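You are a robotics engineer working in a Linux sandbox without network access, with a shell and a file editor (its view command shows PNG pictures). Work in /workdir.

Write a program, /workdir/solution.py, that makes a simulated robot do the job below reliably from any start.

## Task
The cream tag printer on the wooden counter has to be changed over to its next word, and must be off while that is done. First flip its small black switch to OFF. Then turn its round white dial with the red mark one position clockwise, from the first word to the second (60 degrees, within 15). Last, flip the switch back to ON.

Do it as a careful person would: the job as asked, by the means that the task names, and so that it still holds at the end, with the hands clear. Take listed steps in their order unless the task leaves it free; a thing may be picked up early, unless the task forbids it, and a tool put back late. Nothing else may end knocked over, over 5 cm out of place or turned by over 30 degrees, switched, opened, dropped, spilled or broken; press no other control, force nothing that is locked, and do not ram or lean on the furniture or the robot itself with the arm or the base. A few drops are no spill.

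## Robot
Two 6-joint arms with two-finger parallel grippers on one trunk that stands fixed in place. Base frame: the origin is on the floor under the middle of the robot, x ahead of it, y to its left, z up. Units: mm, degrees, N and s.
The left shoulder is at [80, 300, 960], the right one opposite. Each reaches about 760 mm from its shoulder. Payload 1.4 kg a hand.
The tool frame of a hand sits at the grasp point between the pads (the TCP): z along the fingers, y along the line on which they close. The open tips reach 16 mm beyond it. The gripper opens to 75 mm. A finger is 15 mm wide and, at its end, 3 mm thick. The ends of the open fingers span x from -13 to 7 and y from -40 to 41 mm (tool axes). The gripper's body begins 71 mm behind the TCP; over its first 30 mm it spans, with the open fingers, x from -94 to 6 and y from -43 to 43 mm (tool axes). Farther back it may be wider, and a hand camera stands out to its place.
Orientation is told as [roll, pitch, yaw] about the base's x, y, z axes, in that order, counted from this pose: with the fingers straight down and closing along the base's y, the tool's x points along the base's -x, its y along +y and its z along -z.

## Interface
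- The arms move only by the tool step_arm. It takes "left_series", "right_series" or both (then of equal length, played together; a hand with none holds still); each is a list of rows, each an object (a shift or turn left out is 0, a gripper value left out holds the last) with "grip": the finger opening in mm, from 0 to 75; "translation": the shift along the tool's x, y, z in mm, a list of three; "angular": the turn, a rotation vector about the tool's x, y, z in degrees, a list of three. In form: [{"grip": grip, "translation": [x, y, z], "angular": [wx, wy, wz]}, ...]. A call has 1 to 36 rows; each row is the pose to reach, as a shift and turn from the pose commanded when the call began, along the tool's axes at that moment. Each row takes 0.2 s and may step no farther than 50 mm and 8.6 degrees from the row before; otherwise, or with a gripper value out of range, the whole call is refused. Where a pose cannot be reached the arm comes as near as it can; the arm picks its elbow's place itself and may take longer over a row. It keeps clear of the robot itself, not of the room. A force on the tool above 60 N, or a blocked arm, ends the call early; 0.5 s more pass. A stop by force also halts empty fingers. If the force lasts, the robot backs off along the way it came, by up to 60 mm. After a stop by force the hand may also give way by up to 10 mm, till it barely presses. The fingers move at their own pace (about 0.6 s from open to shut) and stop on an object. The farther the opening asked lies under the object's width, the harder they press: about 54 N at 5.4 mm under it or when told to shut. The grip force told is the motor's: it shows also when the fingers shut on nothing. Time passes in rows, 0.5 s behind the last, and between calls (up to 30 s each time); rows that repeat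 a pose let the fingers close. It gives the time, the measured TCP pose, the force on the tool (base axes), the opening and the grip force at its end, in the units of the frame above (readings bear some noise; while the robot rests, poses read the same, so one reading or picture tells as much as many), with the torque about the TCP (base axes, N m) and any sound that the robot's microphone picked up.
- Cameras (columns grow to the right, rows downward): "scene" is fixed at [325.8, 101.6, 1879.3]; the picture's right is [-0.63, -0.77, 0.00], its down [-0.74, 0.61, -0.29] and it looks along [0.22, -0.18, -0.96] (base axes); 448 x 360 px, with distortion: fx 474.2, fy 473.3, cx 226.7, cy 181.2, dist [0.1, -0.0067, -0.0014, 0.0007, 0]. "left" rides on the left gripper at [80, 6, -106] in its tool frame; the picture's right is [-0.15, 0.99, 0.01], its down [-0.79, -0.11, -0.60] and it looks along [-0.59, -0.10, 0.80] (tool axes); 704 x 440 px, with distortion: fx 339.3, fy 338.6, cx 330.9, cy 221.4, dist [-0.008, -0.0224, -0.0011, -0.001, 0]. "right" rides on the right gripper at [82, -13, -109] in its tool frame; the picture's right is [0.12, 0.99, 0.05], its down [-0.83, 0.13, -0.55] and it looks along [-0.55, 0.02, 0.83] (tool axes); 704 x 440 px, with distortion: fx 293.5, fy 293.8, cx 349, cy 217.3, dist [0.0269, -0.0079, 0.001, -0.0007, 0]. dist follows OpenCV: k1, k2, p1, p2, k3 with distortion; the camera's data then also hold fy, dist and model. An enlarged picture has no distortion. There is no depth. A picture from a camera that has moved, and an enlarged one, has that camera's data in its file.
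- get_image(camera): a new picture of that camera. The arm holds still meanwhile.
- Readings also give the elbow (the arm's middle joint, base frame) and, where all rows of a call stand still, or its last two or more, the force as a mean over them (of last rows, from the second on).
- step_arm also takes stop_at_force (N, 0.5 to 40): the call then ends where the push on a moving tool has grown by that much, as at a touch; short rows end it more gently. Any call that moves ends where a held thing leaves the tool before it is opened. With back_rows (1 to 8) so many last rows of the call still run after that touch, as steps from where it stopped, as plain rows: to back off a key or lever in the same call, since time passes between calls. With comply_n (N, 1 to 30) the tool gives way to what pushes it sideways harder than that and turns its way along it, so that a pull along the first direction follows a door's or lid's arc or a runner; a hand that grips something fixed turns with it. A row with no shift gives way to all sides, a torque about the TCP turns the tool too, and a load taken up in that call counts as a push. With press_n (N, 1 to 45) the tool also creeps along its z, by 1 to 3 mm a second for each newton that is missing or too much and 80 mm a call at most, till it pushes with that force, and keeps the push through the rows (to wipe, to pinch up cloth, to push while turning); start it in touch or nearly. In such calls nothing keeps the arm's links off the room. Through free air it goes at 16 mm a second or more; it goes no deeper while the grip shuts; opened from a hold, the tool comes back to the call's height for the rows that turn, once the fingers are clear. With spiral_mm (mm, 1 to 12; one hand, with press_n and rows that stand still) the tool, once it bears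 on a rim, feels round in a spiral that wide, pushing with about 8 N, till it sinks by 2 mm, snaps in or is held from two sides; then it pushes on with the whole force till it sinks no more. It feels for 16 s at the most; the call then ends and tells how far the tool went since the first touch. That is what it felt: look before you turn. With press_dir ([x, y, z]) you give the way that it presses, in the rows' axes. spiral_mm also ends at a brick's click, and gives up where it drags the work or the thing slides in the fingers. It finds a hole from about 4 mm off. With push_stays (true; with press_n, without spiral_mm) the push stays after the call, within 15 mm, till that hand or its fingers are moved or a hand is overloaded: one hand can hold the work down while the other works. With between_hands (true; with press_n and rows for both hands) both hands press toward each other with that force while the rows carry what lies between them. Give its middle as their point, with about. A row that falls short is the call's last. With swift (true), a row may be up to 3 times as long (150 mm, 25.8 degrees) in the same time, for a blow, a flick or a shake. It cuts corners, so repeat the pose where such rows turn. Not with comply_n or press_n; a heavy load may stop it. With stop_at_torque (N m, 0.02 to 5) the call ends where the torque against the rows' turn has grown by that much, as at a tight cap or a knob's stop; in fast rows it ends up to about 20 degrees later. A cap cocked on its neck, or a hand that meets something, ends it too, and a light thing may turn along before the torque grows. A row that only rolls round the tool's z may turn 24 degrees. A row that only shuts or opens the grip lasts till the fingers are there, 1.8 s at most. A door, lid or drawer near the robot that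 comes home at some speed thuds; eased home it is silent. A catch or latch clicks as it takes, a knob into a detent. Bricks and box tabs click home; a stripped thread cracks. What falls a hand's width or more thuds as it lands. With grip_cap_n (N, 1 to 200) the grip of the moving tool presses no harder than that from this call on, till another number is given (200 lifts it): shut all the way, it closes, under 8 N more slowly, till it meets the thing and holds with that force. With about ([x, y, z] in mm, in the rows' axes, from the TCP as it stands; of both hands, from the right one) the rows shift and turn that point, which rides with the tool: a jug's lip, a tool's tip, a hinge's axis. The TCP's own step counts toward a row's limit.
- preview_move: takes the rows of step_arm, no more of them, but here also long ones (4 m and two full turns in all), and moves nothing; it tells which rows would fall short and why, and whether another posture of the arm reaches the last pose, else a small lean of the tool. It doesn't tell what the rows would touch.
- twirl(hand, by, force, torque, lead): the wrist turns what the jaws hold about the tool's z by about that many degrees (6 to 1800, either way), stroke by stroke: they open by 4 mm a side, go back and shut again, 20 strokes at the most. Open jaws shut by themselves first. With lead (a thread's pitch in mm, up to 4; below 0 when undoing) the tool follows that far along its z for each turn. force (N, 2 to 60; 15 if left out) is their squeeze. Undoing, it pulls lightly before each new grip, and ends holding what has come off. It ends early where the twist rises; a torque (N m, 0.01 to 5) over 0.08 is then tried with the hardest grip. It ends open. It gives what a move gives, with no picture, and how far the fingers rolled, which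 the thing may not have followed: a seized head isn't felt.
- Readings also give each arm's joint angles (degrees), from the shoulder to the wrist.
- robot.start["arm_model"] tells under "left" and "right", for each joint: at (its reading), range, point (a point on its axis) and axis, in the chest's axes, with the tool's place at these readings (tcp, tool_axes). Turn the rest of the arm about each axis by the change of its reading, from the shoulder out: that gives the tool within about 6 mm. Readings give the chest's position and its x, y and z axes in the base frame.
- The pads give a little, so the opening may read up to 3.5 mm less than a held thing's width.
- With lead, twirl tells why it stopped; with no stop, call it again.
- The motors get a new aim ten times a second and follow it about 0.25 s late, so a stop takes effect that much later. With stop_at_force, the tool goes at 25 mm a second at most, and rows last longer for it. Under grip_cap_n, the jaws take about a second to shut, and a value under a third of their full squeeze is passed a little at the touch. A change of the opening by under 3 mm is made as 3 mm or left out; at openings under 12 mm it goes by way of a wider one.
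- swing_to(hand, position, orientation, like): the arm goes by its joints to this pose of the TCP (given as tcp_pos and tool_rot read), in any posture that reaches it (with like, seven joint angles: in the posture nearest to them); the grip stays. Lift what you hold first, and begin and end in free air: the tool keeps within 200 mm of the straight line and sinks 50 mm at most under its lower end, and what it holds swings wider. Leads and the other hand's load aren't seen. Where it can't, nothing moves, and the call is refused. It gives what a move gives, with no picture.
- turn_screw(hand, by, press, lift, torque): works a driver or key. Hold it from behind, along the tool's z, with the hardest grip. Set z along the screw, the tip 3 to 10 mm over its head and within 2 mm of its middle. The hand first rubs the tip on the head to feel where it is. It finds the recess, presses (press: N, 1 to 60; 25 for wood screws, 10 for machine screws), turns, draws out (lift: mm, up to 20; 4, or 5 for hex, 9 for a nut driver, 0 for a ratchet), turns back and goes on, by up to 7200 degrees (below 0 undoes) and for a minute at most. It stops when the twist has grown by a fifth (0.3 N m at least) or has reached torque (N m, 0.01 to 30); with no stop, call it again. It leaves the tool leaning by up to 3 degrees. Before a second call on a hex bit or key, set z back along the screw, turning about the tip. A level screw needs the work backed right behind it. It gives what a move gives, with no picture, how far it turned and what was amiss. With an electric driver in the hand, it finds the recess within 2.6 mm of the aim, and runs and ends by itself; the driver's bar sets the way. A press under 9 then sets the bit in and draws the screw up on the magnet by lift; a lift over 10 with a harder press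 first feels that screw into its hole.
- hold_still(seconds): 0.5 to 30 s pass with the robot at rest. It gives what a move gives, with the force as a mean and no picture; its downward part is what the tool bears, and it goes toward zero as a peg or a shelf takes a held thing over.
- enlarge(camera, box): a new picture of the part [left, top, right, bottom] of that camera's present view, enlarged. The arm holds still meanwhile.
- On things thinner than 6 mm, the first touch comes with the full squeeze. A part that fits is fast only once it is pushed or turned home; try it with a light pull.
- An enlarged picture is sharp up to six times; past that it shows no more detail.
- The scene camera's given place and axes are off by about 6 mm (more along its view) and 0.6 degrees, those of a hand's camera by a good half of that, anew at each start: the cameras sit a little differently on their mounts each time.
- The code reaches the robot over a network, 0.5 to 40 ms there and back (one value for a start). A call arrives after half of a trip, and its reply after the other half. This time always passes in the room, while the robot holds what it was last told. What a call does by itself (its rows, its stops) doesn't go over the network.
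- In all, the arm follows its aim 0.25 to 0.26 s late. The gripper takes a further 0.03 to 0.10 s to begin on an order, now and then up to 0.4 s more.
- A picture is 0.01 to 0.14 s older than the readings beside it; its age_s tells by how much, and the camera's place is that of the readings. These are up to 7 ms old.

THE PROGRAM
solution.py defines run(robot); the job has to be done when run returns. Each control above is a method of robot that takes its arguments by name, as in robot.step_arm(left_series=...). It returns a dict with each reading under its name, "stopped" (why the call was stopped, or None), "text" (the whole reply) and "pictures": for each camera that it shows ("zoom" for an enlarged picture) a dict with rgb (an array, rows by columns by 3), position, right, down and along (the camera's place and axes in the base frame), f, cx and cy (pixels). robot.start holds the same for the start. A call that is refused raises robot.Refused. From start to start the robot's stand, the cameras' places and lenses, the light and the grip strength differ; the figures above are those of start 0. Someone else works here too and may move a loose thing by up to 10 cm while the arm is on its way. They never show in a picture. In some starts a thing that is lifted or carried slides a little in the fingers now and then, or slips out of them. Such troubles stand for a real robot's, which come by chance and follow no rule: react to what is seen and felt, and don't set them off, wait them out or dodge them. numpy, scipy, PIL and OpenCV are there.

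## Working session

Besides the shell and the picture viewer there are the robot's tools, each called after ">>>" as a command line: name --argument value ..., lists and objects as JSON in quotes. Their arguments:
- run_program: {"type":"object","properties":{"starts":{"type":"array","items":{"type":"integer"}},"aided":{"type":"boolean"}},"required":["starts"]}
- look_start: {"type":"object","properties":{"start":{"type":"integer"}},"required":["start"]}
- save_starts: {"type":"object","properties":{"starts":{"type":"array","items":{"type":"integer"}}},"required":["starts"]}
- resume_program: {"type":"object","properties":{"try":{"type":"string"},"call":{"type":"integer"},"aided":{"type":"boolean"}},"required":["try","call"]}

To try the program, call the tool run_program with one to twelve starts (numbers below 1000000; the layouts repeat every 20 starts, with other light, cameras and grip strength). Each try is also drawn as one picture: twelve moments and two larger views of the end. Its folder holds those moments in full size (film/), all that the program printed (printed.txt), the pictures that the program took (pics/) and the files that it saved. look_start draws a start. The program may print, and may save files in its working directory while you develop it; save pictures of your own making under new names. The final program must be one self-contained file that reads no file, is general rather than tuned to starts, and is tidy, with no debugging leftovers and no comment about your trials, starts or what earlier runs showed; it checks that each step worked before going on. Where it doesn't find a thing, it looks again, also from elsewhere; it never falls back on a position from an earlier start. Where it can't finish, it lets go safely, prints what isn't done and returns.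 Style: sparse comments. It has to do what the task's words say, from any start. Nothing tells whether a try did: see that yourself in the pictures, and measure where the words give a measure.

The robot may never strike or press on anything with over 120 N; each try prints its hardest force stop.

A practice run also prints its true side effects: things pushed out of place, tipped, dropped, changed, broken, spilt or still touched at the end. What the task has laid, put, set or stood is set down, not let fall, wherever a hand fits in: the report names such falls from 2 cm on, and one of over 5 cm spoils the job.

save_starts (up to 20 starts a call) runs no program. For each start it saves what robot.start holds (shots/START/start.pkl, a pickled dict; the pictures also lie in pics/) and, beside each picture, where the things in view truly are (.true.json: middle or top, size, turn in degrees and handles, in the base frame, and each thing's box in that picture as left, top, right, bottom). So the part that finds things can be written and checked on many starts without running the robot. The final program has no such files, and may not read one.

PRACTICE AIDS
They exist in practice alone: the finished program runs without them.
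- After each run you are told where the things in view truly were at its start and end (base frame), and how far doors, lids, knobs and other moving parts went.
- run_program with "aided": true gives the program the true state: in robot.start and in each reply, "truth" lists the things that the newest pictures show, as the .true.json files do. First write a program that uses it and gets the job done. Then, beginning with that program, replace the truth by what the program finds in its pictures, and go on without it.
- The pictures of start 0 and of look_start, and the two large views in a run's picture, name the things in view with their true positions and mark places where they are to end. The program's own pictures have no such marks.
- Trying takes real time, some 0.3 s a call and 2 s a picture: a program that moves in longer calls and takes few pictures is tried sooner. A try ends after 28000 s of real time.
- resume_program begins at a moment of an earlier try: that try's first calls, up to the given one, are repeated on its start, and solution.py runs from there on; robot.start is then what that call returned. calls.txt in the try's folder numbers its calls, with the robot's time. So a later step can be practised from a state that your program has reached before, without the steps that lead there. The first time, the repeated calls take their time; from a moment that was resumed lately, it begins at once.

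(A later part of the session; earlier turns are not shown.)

>>> run_program --starts '[21002,22003,23005,24006,25007,26008,27009,28010]'

```text
start 21002: the program ran to its end; ended at 89 s after 75 calls; force stops 0; side effects: none; picture: runs/016_start21002/film.png
truly, at the start (base frame, mm): tag printer switch middle [701.0, -90.0, 963.0], turned to 50.0 degrees (shut 0.0, open 50.0); tag printer word dial middle [714.0, 44.0, 983.0], turned to 0.0 degrees (shut 0.0, open 180.0); laundry scale zero button middle [591.0, 209.0, 916.0], slid to -0.0 (shut 0.0, open 3.0); creased tea towel middle [669.0, -380.0, 878.0], its own corners [[554.0, -189.0, 879.0], [516.0, -527.0, 879.0], [776.0, -564.0, 879.0], [814.0, -226.0, 879.0]], 100% lying open; laundry scale middle [697.0, 282.0, 898.0], turned -96.0 degrees; rag drawer middle [650.0, -555.0, 751.0], slid to -0.0 (shut 0.0, open 368.0); tag printer print button middle [714.0, -39.0, 963.0], slid to -0.0 (shut 0.0, open 3.0); measuring jug middle [714.0, 623.0, 948.0], turned 174.0 degrees
truly, at the end (base frame, mm): tag printer switch middle [706.0, -92.0, 963.0], turned to 49.8 degrees (shut 0.0, open 50.0); tag printer word dial middle [717.0, 43.0, 983.0], turned to 59.4 degrees (shut 0.0, open 180.0); laundry scale zero button middle [591.0, 209.0, 916.0], slid to -0.0 (shut 0.0, open 3.0); creased tea towel middle [669.0, -380.0, 878.0], its own corners [[554.0, -189.0, 879.0], [516.0, -527.0, 879.0], [776.0, -564.0, 879.0], [814.0, -226.0, 879.0]], 100% lying open; laundry scale middle [697.0, 282.0, 898.0], turned -96.0 degrees; measuring jug middle [714.0, 623.0, 948.0], turned 174.0 degrees; tag printer print button middle [718.0, -41.0, 963.0], slid to -0.0 (shut 0.0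, open 3.0); rag drawer middle [650.0, -555.0, 751.0], slid to -0.0 (shut 0.0, open 368.0)
truly, parts that move: tag printer switch turns from 0 (shut) to 50 (open) degrees: 50 at the start, 0 to 50 on the way, 49.8 at the end; tag printer word dial turns from 0 (shut) to 180 (open) degrees: 0 at the start, 0 to 59.7 on the way, 59.4 at the end; laundry scale zero button slides from 0 (shut) to 3 (open) mm: -0 at the start, -0 to -0 on the way, -0 at the end; rag drawer slides from 0 (shut) to 368 (open) mm: -0 at the start, -0 to -0 on the way, -0 at the end; tag printer print button slides from 0 (shut) to 3 (open) mm: -0 at the start, -0 to -0 on the way, -0 at the end; tablet drawer slides from 0 (shut) to 368 (open) mm: 0 at the start, 0 to 0 on the way, 0 at the end
Done: switch to OFF.
Done: dial to the second word.
Done: switch back to ON.

start 22003: the program ran to its end; ended at 89 s after 75 calls; force stops 0; side effects: none; picture: runs/016_start22003/film.png
truly, at the start (base frame, mm): tag printer switch middle [695.0, -71.0, 969.0], turned to 50.0 degrees (shut 0.0, open 50.0); tag printer word dial middle [692.0, 64.0, 989.0], turned to 0.0 degrees (shut 0.0, open 180.0); laundry scale zero button middle [550.0, 212.0, 923.0], slid to -0.0 (shut 0.0, open 3.0); laundry scale middle [646.0, 298.0, 904.0], turned -89.0 degrees; creased tea towel middle [699.0, -363.0, 885.0], its own corners [[562.0, -187.0, 885.0], [565.0, -527.0, 885.0], [827.0, -533.0, 885.0], [824.0, -193.0, 885.0]], 100% lying open; rag drawer middle [701.0, -539.0, 757.0], slid to -0.0 (shut 0.0, open 368.0); soap drawer middle [688.0, 571.0, 757.0], slid to 0.0 (shut 0.0, open 368.0); tag printer print button middle [701.0, -19.0, 969.0], slid to -0.0 (shut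 0.0, open 3.0); tablet drawer middle [694.0, 16.0, 757.0], slid to 0.0 (shut 0.0, open 368.0)
truly, at the end (base frame, mm): tag printer switch middle [698.0, -71.0, 969.0], turned to 49.7 degrees (shut 0.0, open 50.0); tag printer word dial middle [695.0, 64.0, 989.0], turned to 59.7 degrees (shut 0.0, open 180.0); laundry scale zero button middle [550.0, 212.0, 923.0], slid to -0.0 (shut 0.0, open 3.0); laundry scale middle [646.0, 298.0, 904.0], turned -89.0 degrees; creased tea towel middle [699.0, -363.0, 885.0], its own corners [[562.0, -187.0, 885.0], [565.0, -527.0, 885.0], [827.0, -533.0, 885.0], [824.0, -193.0, 885.0]], 100% lying open; tag printer print button middle [705.0, -19.0, 969.0], slid to -0.0 (shut 0.0, open 3.0); rag drawer middle [701.0, -539.0, 757.0], slid to -0.0 (shut 0.0, open 368.0)
truly, parts that move: tag printer switch turns from 0 (shut) to 50 (open) degrees: 50 at the start, 0 to 50 on the way, 49.7 at the end; tag printer word dial turns from 0 (shut) to 180 (open) degrees: 0 at the start, 0 to 60 on the way, 59.7 at the end; laundry scale zero button slides from 0 (shut) to 3 (open) mm: -0 at the start, -0 to -0 on the way, -0 at the end; rag drawer slides from 0 (shut) to 368 (open) mm: -0 at the start, -0 to -0 on the way, -0 at the end; soap drawer slides from 0 (shut) to 368 (open) mm: 0 at the start, 0 to 0 on the way, 0 at the end; tag printer print button slides from 0 (shut) to 3 (open) mm: -0 at the start, -0 to -0 on the way, -0 at the end; tablet drawer slides from 0 (shut) to 368 (open) mm: 0 at the start, 0 to 0 on the way, 0 at the end
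Done: switch to OFF.
Done: dial to the second word.
Done: switch back to ON.

start 23005: the program ran to its end; ended at 88 s after 75 calls; force stops 0; side effects: none; picture: runs/016_start23005/film.png
truly, at the start (base frame, mm): tag printer switch middle [698.0, -62.0, 961.0], turned to 50.0 degrees (shut 0.0, open 50.0); tag printer word dial middle [690.0, 73.0, 981.0], turned to 0.0 degrees (shut 0.0, open 180.0); laundry scale zero button middle [542.0, 215.0, 914.0], slid to -0.0 (shut 0.0, open 3.0); laundry scale middle [634.0, 305.0, 896.0], turned -87.0 degrees; creased tea towel middle [715.0, -353.0, 876.0], its own corners [[570.0, -184.0, 877.0], [588.0, -523.0, 877.0], [850.0, -518.0, 877.0], [832.0, -178.0, 877.0]], 100% lying open; soap drawer middle [664.0, 579.0, 749.0], slid to 0.0 (shut 0.0, open 368.0); rag drawer middle [724.0, -529.0, 749.0], slid to -0.0 (shut 0.0, open 368.0); tablet drawer middle [694.0, 25.0, 749.0], slid to 0.0 (shut 0.0, open 368.0); tag printer print button middle [703.0, -10.0, 961.0], slid to -0.0 (shut 0.0, open 3.0)
truly, at the end (base frame, mm): tag printer switch middle [701.0, -63.0, 961.0], turned to 49.7 degrees (shut 0.0, open 50.0); tag printer word dial middle [691.0, 72.0, 981.0], turned to 59.9 degrees (shut 0.0, open 180.0); laundry scale zero button middle [542.0, 215.0, 914.0], slid to -0.0 (shut 0.0, open 3.0); laundry scale middle [634.0, 305.0, 896.0], turned -87.0 degrees; creased tea towel middle [715.0, -353.0, 876.0], its own corners [[570.0, -184.0, 877.0], [588.0, -523.0, 877.0], [850.0, -518.0, 877.0], [832.0, -178.0, 877.0]], 100% lying open; measuring jug middle [596.0, 643.0, 949.0], turned -177.0 degrees; tag printer print button middle [705.0, -10.0, 961.0],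 slid to -0.0 (shut 0.0, open 3.0); water still switch middle [736.0, 636.0, 914.0], turned to -0.0 degrees (shut 0.0, open 50.0); tag printer middle [744.0, 20.0, 967.0], turned -86.0 degrees; distilled water jug middle [854.0, 509.0, 937.0], turned 3.0 degrees
truly, parts that move: tag printer switch turns from 0 (shut) to 50 (open) degrees: 50 at the start, 0 to 50 on the way, 49.7 at the end; tag printer word dial turns from 0 (shut) to 180 (open) degrees: 0 at the start, 0 to 60.4 on the way, 59.9 at the end; laundry scale zero button slides from 0 (shut) to 3 (open) mm: -0 at the start, -0 to -0 on the way, -0 at the end; soap drawer slides from 0 (shut) to 368 (open) mm: 0 at the start, 0 to 0 on the way, 0 at the end; rag drawer slides from 0 (shut) to 368 (open) mm: -0 at the start, -0 to -0 on the way, -0 at the end; tablet drawer slides from 0 (shut) to 368 (open) mm: 0 at the start, 0 to 0 on the way, 0 at the end; tag printer print button slides from 0 (shut) to 3 (open) mm: -0 at the start, -0 to -0 on the way, -0 at the end; water still switch turns from 0 (shut) to 50 (open) degrees: -0 at the start, -0 to -0 on the way, -0 at the end
Done: switch to OFF.
Done: dial to the second word.
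Done: switch back to ON.

start 24006: the program ran to its end; ended at 89 s after 75 calls; force stops 0; side effects: none; picture: runs/016_start24006/film.png
truly, at the start (base frame, mm): tag printer switch middle [710.0, -15.0, 966.0], turned to 50.0 degrees (shut 0.0, open 50.0); tag printer word dial middle [695.0, 119.0, 986.0], turned to 0.0 degrees (shut 0.0, open 180.0); laundry scale zero button middle [540.0, 254.0, 919.0], slid to -0.0 (shut 0.0, open 3.0); laundry scale middle [628.0, 348.0, 901.0], turned -84.0 degrees; creased tea towel middle [740.0, -305.0, 881.0], its own corners [[588.0, -143.0, 881.0], [622.0, -481.0, 881.0], [884.0, -463.0, 881.0], [849.0, -124.0, 881.0]], 100% lying open; tablet drawer middle [701.0, 72.0, 754.0], slid to 0.0 (shut 0.0, open 368.0); tag printer print button middle [712.0, 37.0, 966.0], slid to -0.0 (shut 0.0, open 3.0); rag drawer middle [758.0, -480.0, 754.0], slid to -0.0 (shut 0.0, open 368.0); soap drawer middle [644.0, 624.0, 754.0], slid to 0.0 (shut 0.0, open 368.0)
truly, at the end (base frame, mm): tag printer switch middle [714.0, -16.0, 966.0], turned to 50.0 degrees (shut 0.0, open 50.0); tag printer word dial middle [697.0, 118.0, 986.0], turned to 60.6 degrees (shut 0.0, open 180.0); laundry scale zero button middle [540.0, 254.0, 919.0], slid to -0.0 (shut 0.0, open 3.0); laundry scale middle [628.0, 348.0, 901.0], turned -84.0 degrees; creased tea towel middle [740.0, -305.0, 881.0], its own corners [[588.0, -143.0, 881.0], [622.0, -481.0, 881.0], [884.0, -463.0, 881.0], [849.0, -124.0, 881.0]], 100% lying open; tag printer print button middle [715.0, 37.0, 966.0], slid to -0.0 (shut 0.0, open 3.0); tag printer middle [752.0, 69.0, 972.0], turned -83.0 degrees; rag drawer middle [758.0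, -480.0, 754.0], slid to -0.0 (shut 0.0, open 368.0)
truly, parts that move: tag printer switch turns from 0 (shut) to 50 (open) degrees: 50 at the start, 0 to 50 on the way, 50 at the end; tag printer word dial turns from 0 (shut) to 180 (open) degrees: 0 at the start, 0 to 60.8 on the way, 60.6 at the end; laundry scale zero button slides from 0 (shut) to 3 (open) mm: -0 at the start, -0 to -0 on the way, -0 at the end; tablet drawer slides from 0 (shut) to 368 (open) mm: 0 at the start, 0 to 0 on the way, 0 at the end; tag printer print button slides from 0 (shut) to 3 (open) mm: -0 at the start, -0 to -0 on the way, -0 at the end; rag drawer slides from 0 (shut) to 368 (open) mm: -0 at the start, -0 to -0 on the way, -0 at the end; soap drawer slides from 0 (shut) to 368 (open) mm: 0 at the start, 0 to 0 on the way, 0 at the end
Done: switch to OFF.
Done: dial to the second word.
Done: switch back to ON.

start 25007: the program ran to its end; ended at 88 s after 75 calls; force stops 0; side effects: none; picture: runs/016_start25007/film.png
truly, at the start (base frame, mm): tag printer switch middle [703.0, -60.0, 963.0], turned to 50.0 degrees (shut 0.0, open 50.0); tag printer word dial middle [711.0, 75.0, 983.0], turned to 0.0 degrees (shut 0.0, open 180.0); laundry scale zero button middle [580.0, 234.0, 917.0], slid to -0.0 (shut 0.0, open 3.0); laundry scale middle [683.0, 313.0, 898.0], turned -94.0 degrees; creased tea towel middle [685.0, -350.0, 879.0], its own corners [[562.0, -165.0, 879.0], [540.0, -504.0, 879.0], [800.0, -530.0, 879.0], [823.0, -190.0, 879.0]], 100% lying open; rag drawer middle [674.0, -526.0, 751.0], slid to -0.0 (shut 0.0, open 368.0); tablet drawer middle [709.0, 28.0, 751.0], slid to 0.0 (shut 0.0, open 368.0); tag printer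 print button middle [714.0, -8.0, 963.0], slid to -0.0 (shut 0.0, open 3.0)
truly, at the end (base frame, mm): tag printer switch middle [706.0, -61.0, 963.0], turned to 49.9 degrees (shut 0.0, open 50.0); tag printer word dial middle [712.0, 74.0, 983.0], turned to 60.0 degrees (shut 0.0, open 180.0); laundry scale zero button middle [580.0, 234.0, 917.0], slid to -0.0 (shut 0.0, open 3.0); creased tea towel middle [685.0, -350.0, 879.0], its own corners [[562.0, -165.0, 879.0], [540.0, -504.0, 879.0], [800.0, -530.0, 879.0], [823.0, -190.0, 879.0]], 100% lying open; laundry scale middle [683.0, 313.0, 898.0], turned -94.0 degrees; rag drawer middle [674.0, -526.0, 751.0], slid to -0.0 (shut 0.0, open 368.0); tag printer print button middle [716.0, -9.0, 963.0], slid to -0.0 (shut 0.0, open 3.0)
truly, parts that move: tag printer switch turns from 0 (shut) to 50 (open) degrees: 50 at the start, 0 to 50 on the way, 49.9 at the end; tag printer word dial turns from 0 (shut) to 180 (open) degrees: 0 at the start, 0 to 60 on the way, 60 at the end; laundry scale zero button slides from 0 (shut) to 3 (open) mm: -0 at the start, -0 to -0 on the way, -0 at the end; rag drawer slides from 0 (shut) to 368 (open) mm: -0 at the start, -0 to -0 on the way, -0 at the end; tablet drawer slides from 0 (shut) to 368 (open) mm: 0 at the start, 0 to 0 on the way, 0 at the end; tag printer print button slides from 0 (shut) to 3 (open) mm: -0 at the start, -0 to -0 on the way, -0 at the end
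Done: switch to OFF.
Done: dial to the second word.
Done: switch back to ON.

start 26008: the program ran to its end; ended at 87 s after 75 calls; force stops 0; side effects: none; picture: runs/016_start26008/film.png
truly, at the start (base frame, mm): tag printer switch middle [715.0, -71.0, 967.0], turned to 50.0 degrees (shut 0.0, open 50.0); tag printer word dial middle [719.0, 64.0, 987.0], turned to 0.0 degrees (shut 0.0, open 180.0); laundry scale zero button middle [586.0, 220.0, 920.0], slid to -0.0 (shut 0.0, open 3.0); laundry scale middle [686.0, 301.0, 902.0], turned -92.0 degrees; creased tea towel middle [703.0, -362.0, 883.0], its own corners [[576.0, -179.0, 883.0], [560.0, -519.0, 883.0], [822.0, -539.0, 883.0], [837.0, -199.0, 883.0]], 100% lying open; rag drawer middle [695.0, -538.0, 755.0], slid to -0.0 (shut 0.0, open 368.0); tag printer print button middle [724.0, -19.0, 967.0], slid to -0.0 (shut 0.0, open 3.0); tablet drawer middle [719.0, 17.0, 755.0], slid to 0.0 (shut 0.0, open 368.0)
truly, at the end (base frame, mm): tag printer switch middle [718.0, -71.0, 967.0], turned to 50.0 degrees (shut 0.0, open 50.0); tag printer word dial middle [722.0, 64.0, 987.0], turned to 60.1 degrees (shut 0.0, open 180.0); laundry scale zero button middle [586.0, 220.0, 920.0], slid to -0.0 (shut 0.0, open 3.0); laundry scale middle [686.0, 301.0, 902.0], turned -92.0 degrees; creased tea towel middle [703.0, -362.0, 883.0], its own corners [[576.0, -179.0, 883.0], [560.0, -519.0, 883.0], [822.0, -539.0, 883.0], [837.0, -199.0, 883.0]], 100% lying open; tag printer print button middle [727.0, -19.0, 967.0], slid to -0.0 (shut 0.0, open 3.0); rag drawer middle [695.0, -538.0, 755.0], slid to -0.0 (shut 0.0, open 368.0)
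truly, parts that move: tag printer switch turns from 0 (shut) to 50 (open) degrees: 50 at the start, 0 to 50 on the way, 50 at the end; tag printer word dial turns from 0 (shut) to 180 (open) degrees: 0 at the start, 0 to 60.2 on the way, 60.1 at the end; laundry scale zero button slides from 0 (shut) to 3 (open) mm: -0 at the start, -0 to -0 on the way, -0 at the end; rag drawer slides from 0 (shut) to 368 (open) mm: -0 at the start, -0 to -0 on the way, -0 at the end; tag printer print button slides from 0 (shut) to 3 (open) mm: -0 at the start, -0 to -0 on the way, -0 at the end; tablet drawer slides from 0 (shut) to 368 (open) mm: 0 at the start, 0 to 0 on the way, 0 at the end
Done: switch to OFF.
Done: dial to the second word.
Done: switch back to ON.

start 27009: the program ran to its end; ended at 88 s after 75 calls; force stops 0; side effects: none; picture: runs/016_start27009/film.png
truly, at the start (base frame, mm): tag printer switch middle [700.0, -33.0, 972.0], turned to 50.0 degrees (shut 0.0, open 50.0); tag printer word dial middle [693.0, 102.0, 992.0], turned to 0.0 degrees (shut 0.0, open 180.0); laundry scale zero button middle [548.0, 247.0, 926.0], slid to -0.0 (shut 0.0, open 3.0); laundry scale middle [641.0, 335.0, 907.0], turned -88.0 degrees; creased tea towel middle [711.0, -324.0, 888.0], its own corners [[570.0, -152.0, 888.0], [582.0, -492.0, 888.0], [844.0, -491.0, 888.0], [832.0, -151.0, 888.0]], 100% lying open; rag drawer middle [718.0, -500.0, 760.0], slid to -0.0 (shut 0.0, open 368.0); tablet drawer middle [697.0, 55.0, 760.0], slid to 0.0 (shut 0.0, open 368.0); tag printer print button middle [705.0, 19.0, 972.0], slid to -0.0 (shut 0.0, open 3.0); soap drawer middle [676.0, 609.0, 760.0], slid to 0.0 (shut 0.0, open 368.0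)
truly, at the end (base frame, mm): tag printer switch middle [702.0, -34.0, 972.0], turned to 49.7 degrees (shut 0.0, open 50.0); tag printer word dial middle [694.0, 101.0, 992.0], turned to 60.5 degrees (shut 0.0, open 180.0); laundry scale zero button middle [548.0, 247.0, 926.0], slid to -0.0 (shut 0.0, open 3.0); laundry scale middle [641.0, 335.0, 907.0], turned -88.0 degrees; creased tea towel middle [711.0, -324.0, 888.0], its own corners [[570.0, -152.0, 888.0], [582.0, -492.0, 888.0], [844.0, -491.0, 888.0], [832.0, -151.0, 888.0]], 100% lying open; measuring jug middle [608.0, 674.0, 959.0], turned -178.0 degrees; tag printer print button middle [707.0, 18.0, 972.0], slid to -0.0 (shut 0.0, open 3.0); rag drawer middle [718.0, -500.0, 760.0], slid to -0.0 (shut 0.0, open 368.0); tag printer middle [747.0, 48.0, 978.0], turned -87.0 degrees
truly, parts that move: tag printer switch turns from 0 (shut) to 50 (open) degrees: 50 at the start, 0 to 50 on the way, 49.7 at the end; tag printer word dial turns from 0 (shut) to 180 (open) degrees: 0 at the start, 0 to 60.9 on the way, 60.5 at the end; laundry scale zero button slides from 0 (shut) to 3 (open) mm: -0 at the start, -0 to -0 on the way, -0 at the end; rag drawer slides from 0 (shut) to 368 (open) mm: -0 at the start, -0 to -0 on the way, -0 at the end; tablet drawer slides from 0 (shut) to 368 (open) mm: 0 at the start, 0 to 0 on the way, 0 at the end; tag printer print button slides from 0 (shut) to 3 (open) mm: -0 at the start, -0 to -0 on the way, -0 at the end; soap drawer slides from 0 (shut) to 368 (open) mm: 0 at the start, 0 to 0 on the way, 0 at the end
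Done: switch to OFF.
Done: dial to the second word.
Done: switch back to ON.

start 28010: the program ran to its end; ended at 87 s after 75 calls; force stops 0; side effects: none; picture: runs/016_start28010/film.png
truly, at the start (base frame, mm): tag printer switch middle [668.0, -32.0, 957.0], turned to 50.0 degrees (shut 0.0, open 50.0); tag printer word dial middle [658.0, 103.0, 977.0], turned to 0.0 degrees (shut 0.0, open 180.0); laundry scale zero button middle [507.0, 243.0, 910.0], slid to -0.0 (shut 0.0, open 3.0); laundry scale middle [598.0, 334.0, 892.0], turned -86.0 degrees; creased tea towel middle [689.0, -322.0, 873.0], its own corners [[542.0, -155.0, 873.0], [565.0, -494.0, 873.0], [827.0, -485.0, 873.0], [804.0, -146.0, 873.0]], 100% lying open; tablet drawer middle [663.0, 56.0, 745.0], slid to 0.0 (shut 0.0, open 368.0); rag drawer middle [701.0, -498.0, 745.0], slid to -0.0 (shut 0.0, open 368.0); tag printer print button middle [672.0, 21.0, 957.0], slid to -0.0 (shut 0.0, open 3.0); soap drawer middle [624.0, 609.0, 745.0], slid to 0.0 (shut 0.0, open 368.0); tag printer middle [711.0, 51.0, 963.0], turned -86.0 degrees
truly, at the end (base frame, mm): tag printer switch middle [672.0, -33.0, 957.0], turned to 50.0 degrees (shut 0.0, open 50.0); tag printer word dial middle [659.0, 102.0, 977.0], turned to 60.3 degrees (shut 0.0, open 180.0); laundry scale zero button middle [507.0, 243.0, 910.0], slid to -0.0 (shut 0.0, open 3.0); laundry scale middle [598.0, 334.0, 892.0], turned -86.0 degrees; creased tea towel middle [689.0, -322.0, 873.0], its own corners [[542.0, -155.0, 873.0], [565.0, -494.0, 873.0], [827.0, -485.0, 873.0], [804.0, -146.0, 873.0]], 100% lying open; measuring jug middle [555.0, 672.0, 942.0], turned -176.0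 degrees; tag printer print button middle [675.0, 20.0, 957.0], slid to -0.0 (shut 0.0, open 3.0); tag printer middle [713.0, 51.0, 963.0], turned -85.0 degrees; rag drawer middle [701.0, -498.0, 745.0], slid to -0.0 (shut 0.0, open 368.0); water still switch middle [695.0, 667.0, 910.0], turned to -0.0 degrees (shut 0.0, open 50.0); distilled water jug middle [815.0, 542.0, 937.0], turned 4.0 degrees; soap drawer middle [624.0, 609.0, 745.0], slid to 0.0 (shut 0.0, open 368.0); tablet drawer middle [663.0, 56.0, 745.0], slid to 0.0 (shut 0.0, open 368.0)
truly, parts that move: tag printer switch turns from 0 (shut) to 50 (open) degrees: 50 at the start, 0 to 50 on the way, 50 at the end; tag printer word dial turns from 0 (shut) to 180 (open) degrees: 0 at the start, 0 to 60.4 on the way, 60.3 at the end; laundry scale zero button slides from 0 (shut) to 3 (open) mm: -0 at the start, -0 to -0 on the way, -0 at the end; tablet drawer slides from 0 (shut) to 368 (open) mm: 0 at the start, 0 to 0 on the way, 0 at the end; rag drawer slides from 0 (shut) to 368 (open) mm: -0 at the start, -0 to -0 on the way, -0 at the end; tag printer print button slides from 0 (shut) to 3 (open) mm: -0 at the start, -0 to -0 on the way, -0 at the end; soap drawer slides from 0 (shut) to 368 (open) mm: 0 at the start, 0 to 0 on the way, 0 at the end; water still switch turns from 0 (shut) to 50 (open) degrees: -0 at the start, -0 to -0 on the way, -0 at the end
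Done: switch to OFF.
Done: dial to the second word.
Done: switch back to ON.
```

```bash
cd /workdir && ls runs/015_start3011/pics | grep png | tr '\n' ' '; python - <<'EOF'
import glob,cv2,numpy as np
d='runs/015_start3011/pics/'
r=sorted(glob.glob(d+'*right.png'));l=sorted(glob.glob(d+'*left.png'))
r=[f for f in r if '/000_' not in f]
ims=[r[0],r[5],l[-1],r[-1]];print(ims)
ims=[cv2.rotate(cv2.imread(f),cv2.ROTATE_90_CLOCKWISE if 'left' in f else cv2.ROTATE_90_COUNTERCLOCKWISE) for f in ims]
cv2.imwrite('dev/check.png',np.hstack(ims))
EOF
```

```text
000_left.png 000_right.png 000_scene.png 001_scene.png 006_right.png 009_right.png 013_right.png 015_right.png 020_right.png 028_right.png 032_scene.png 037_left.png 039_left.png 044_left.png 046_left.png 051_left.png 058_left.png 062_scene.png 064_right.png 067_right.png 071_right.png 073_right.png 078_right.png 086_right.png ['runs/015_start3011/pics/006_right.png', 'runs/015_start3011/pics/028_right.png', 'runs/015_start3011/pics/058_left.png', 'runs/015_start3011/pics/086_right.png']
```

View /workdir/dev/check.png

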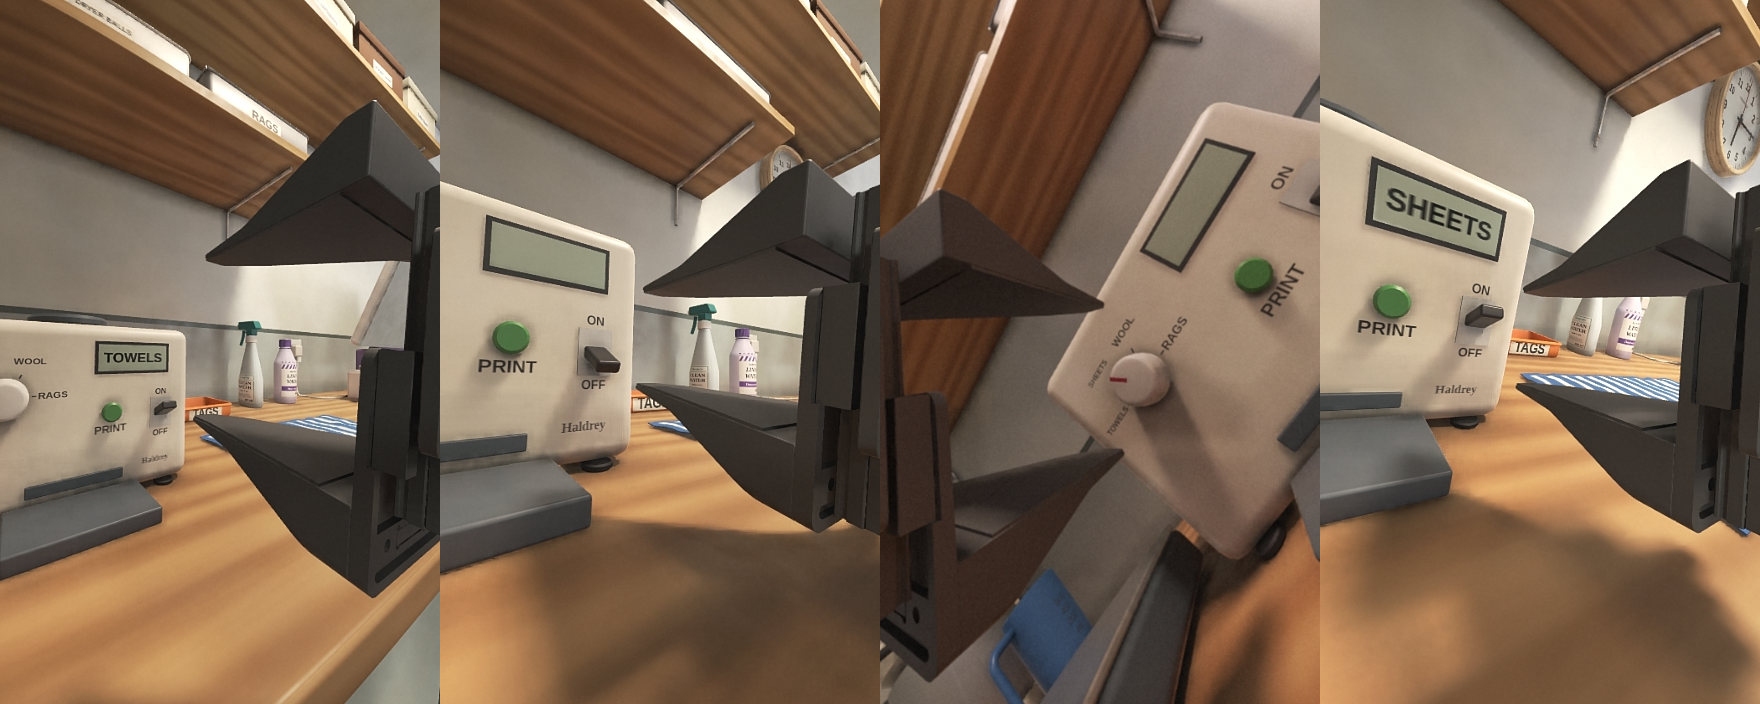

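```bash
cd /workdir && md5sum solution.py runs/016_start28010/solution.py runs/015_start3011/solution.py
```

```text
6cb79e19f3fbbc9e3cb8e1fbb03feb68  solution.py
6cb79e19f3fbbc9e3cb8e1fbb03feb68  runs/016_start28010/solution.py
6cb79e19f3fbbc9e3cb8e1fbb03feb68  runs/015_start3011/solution.py
```

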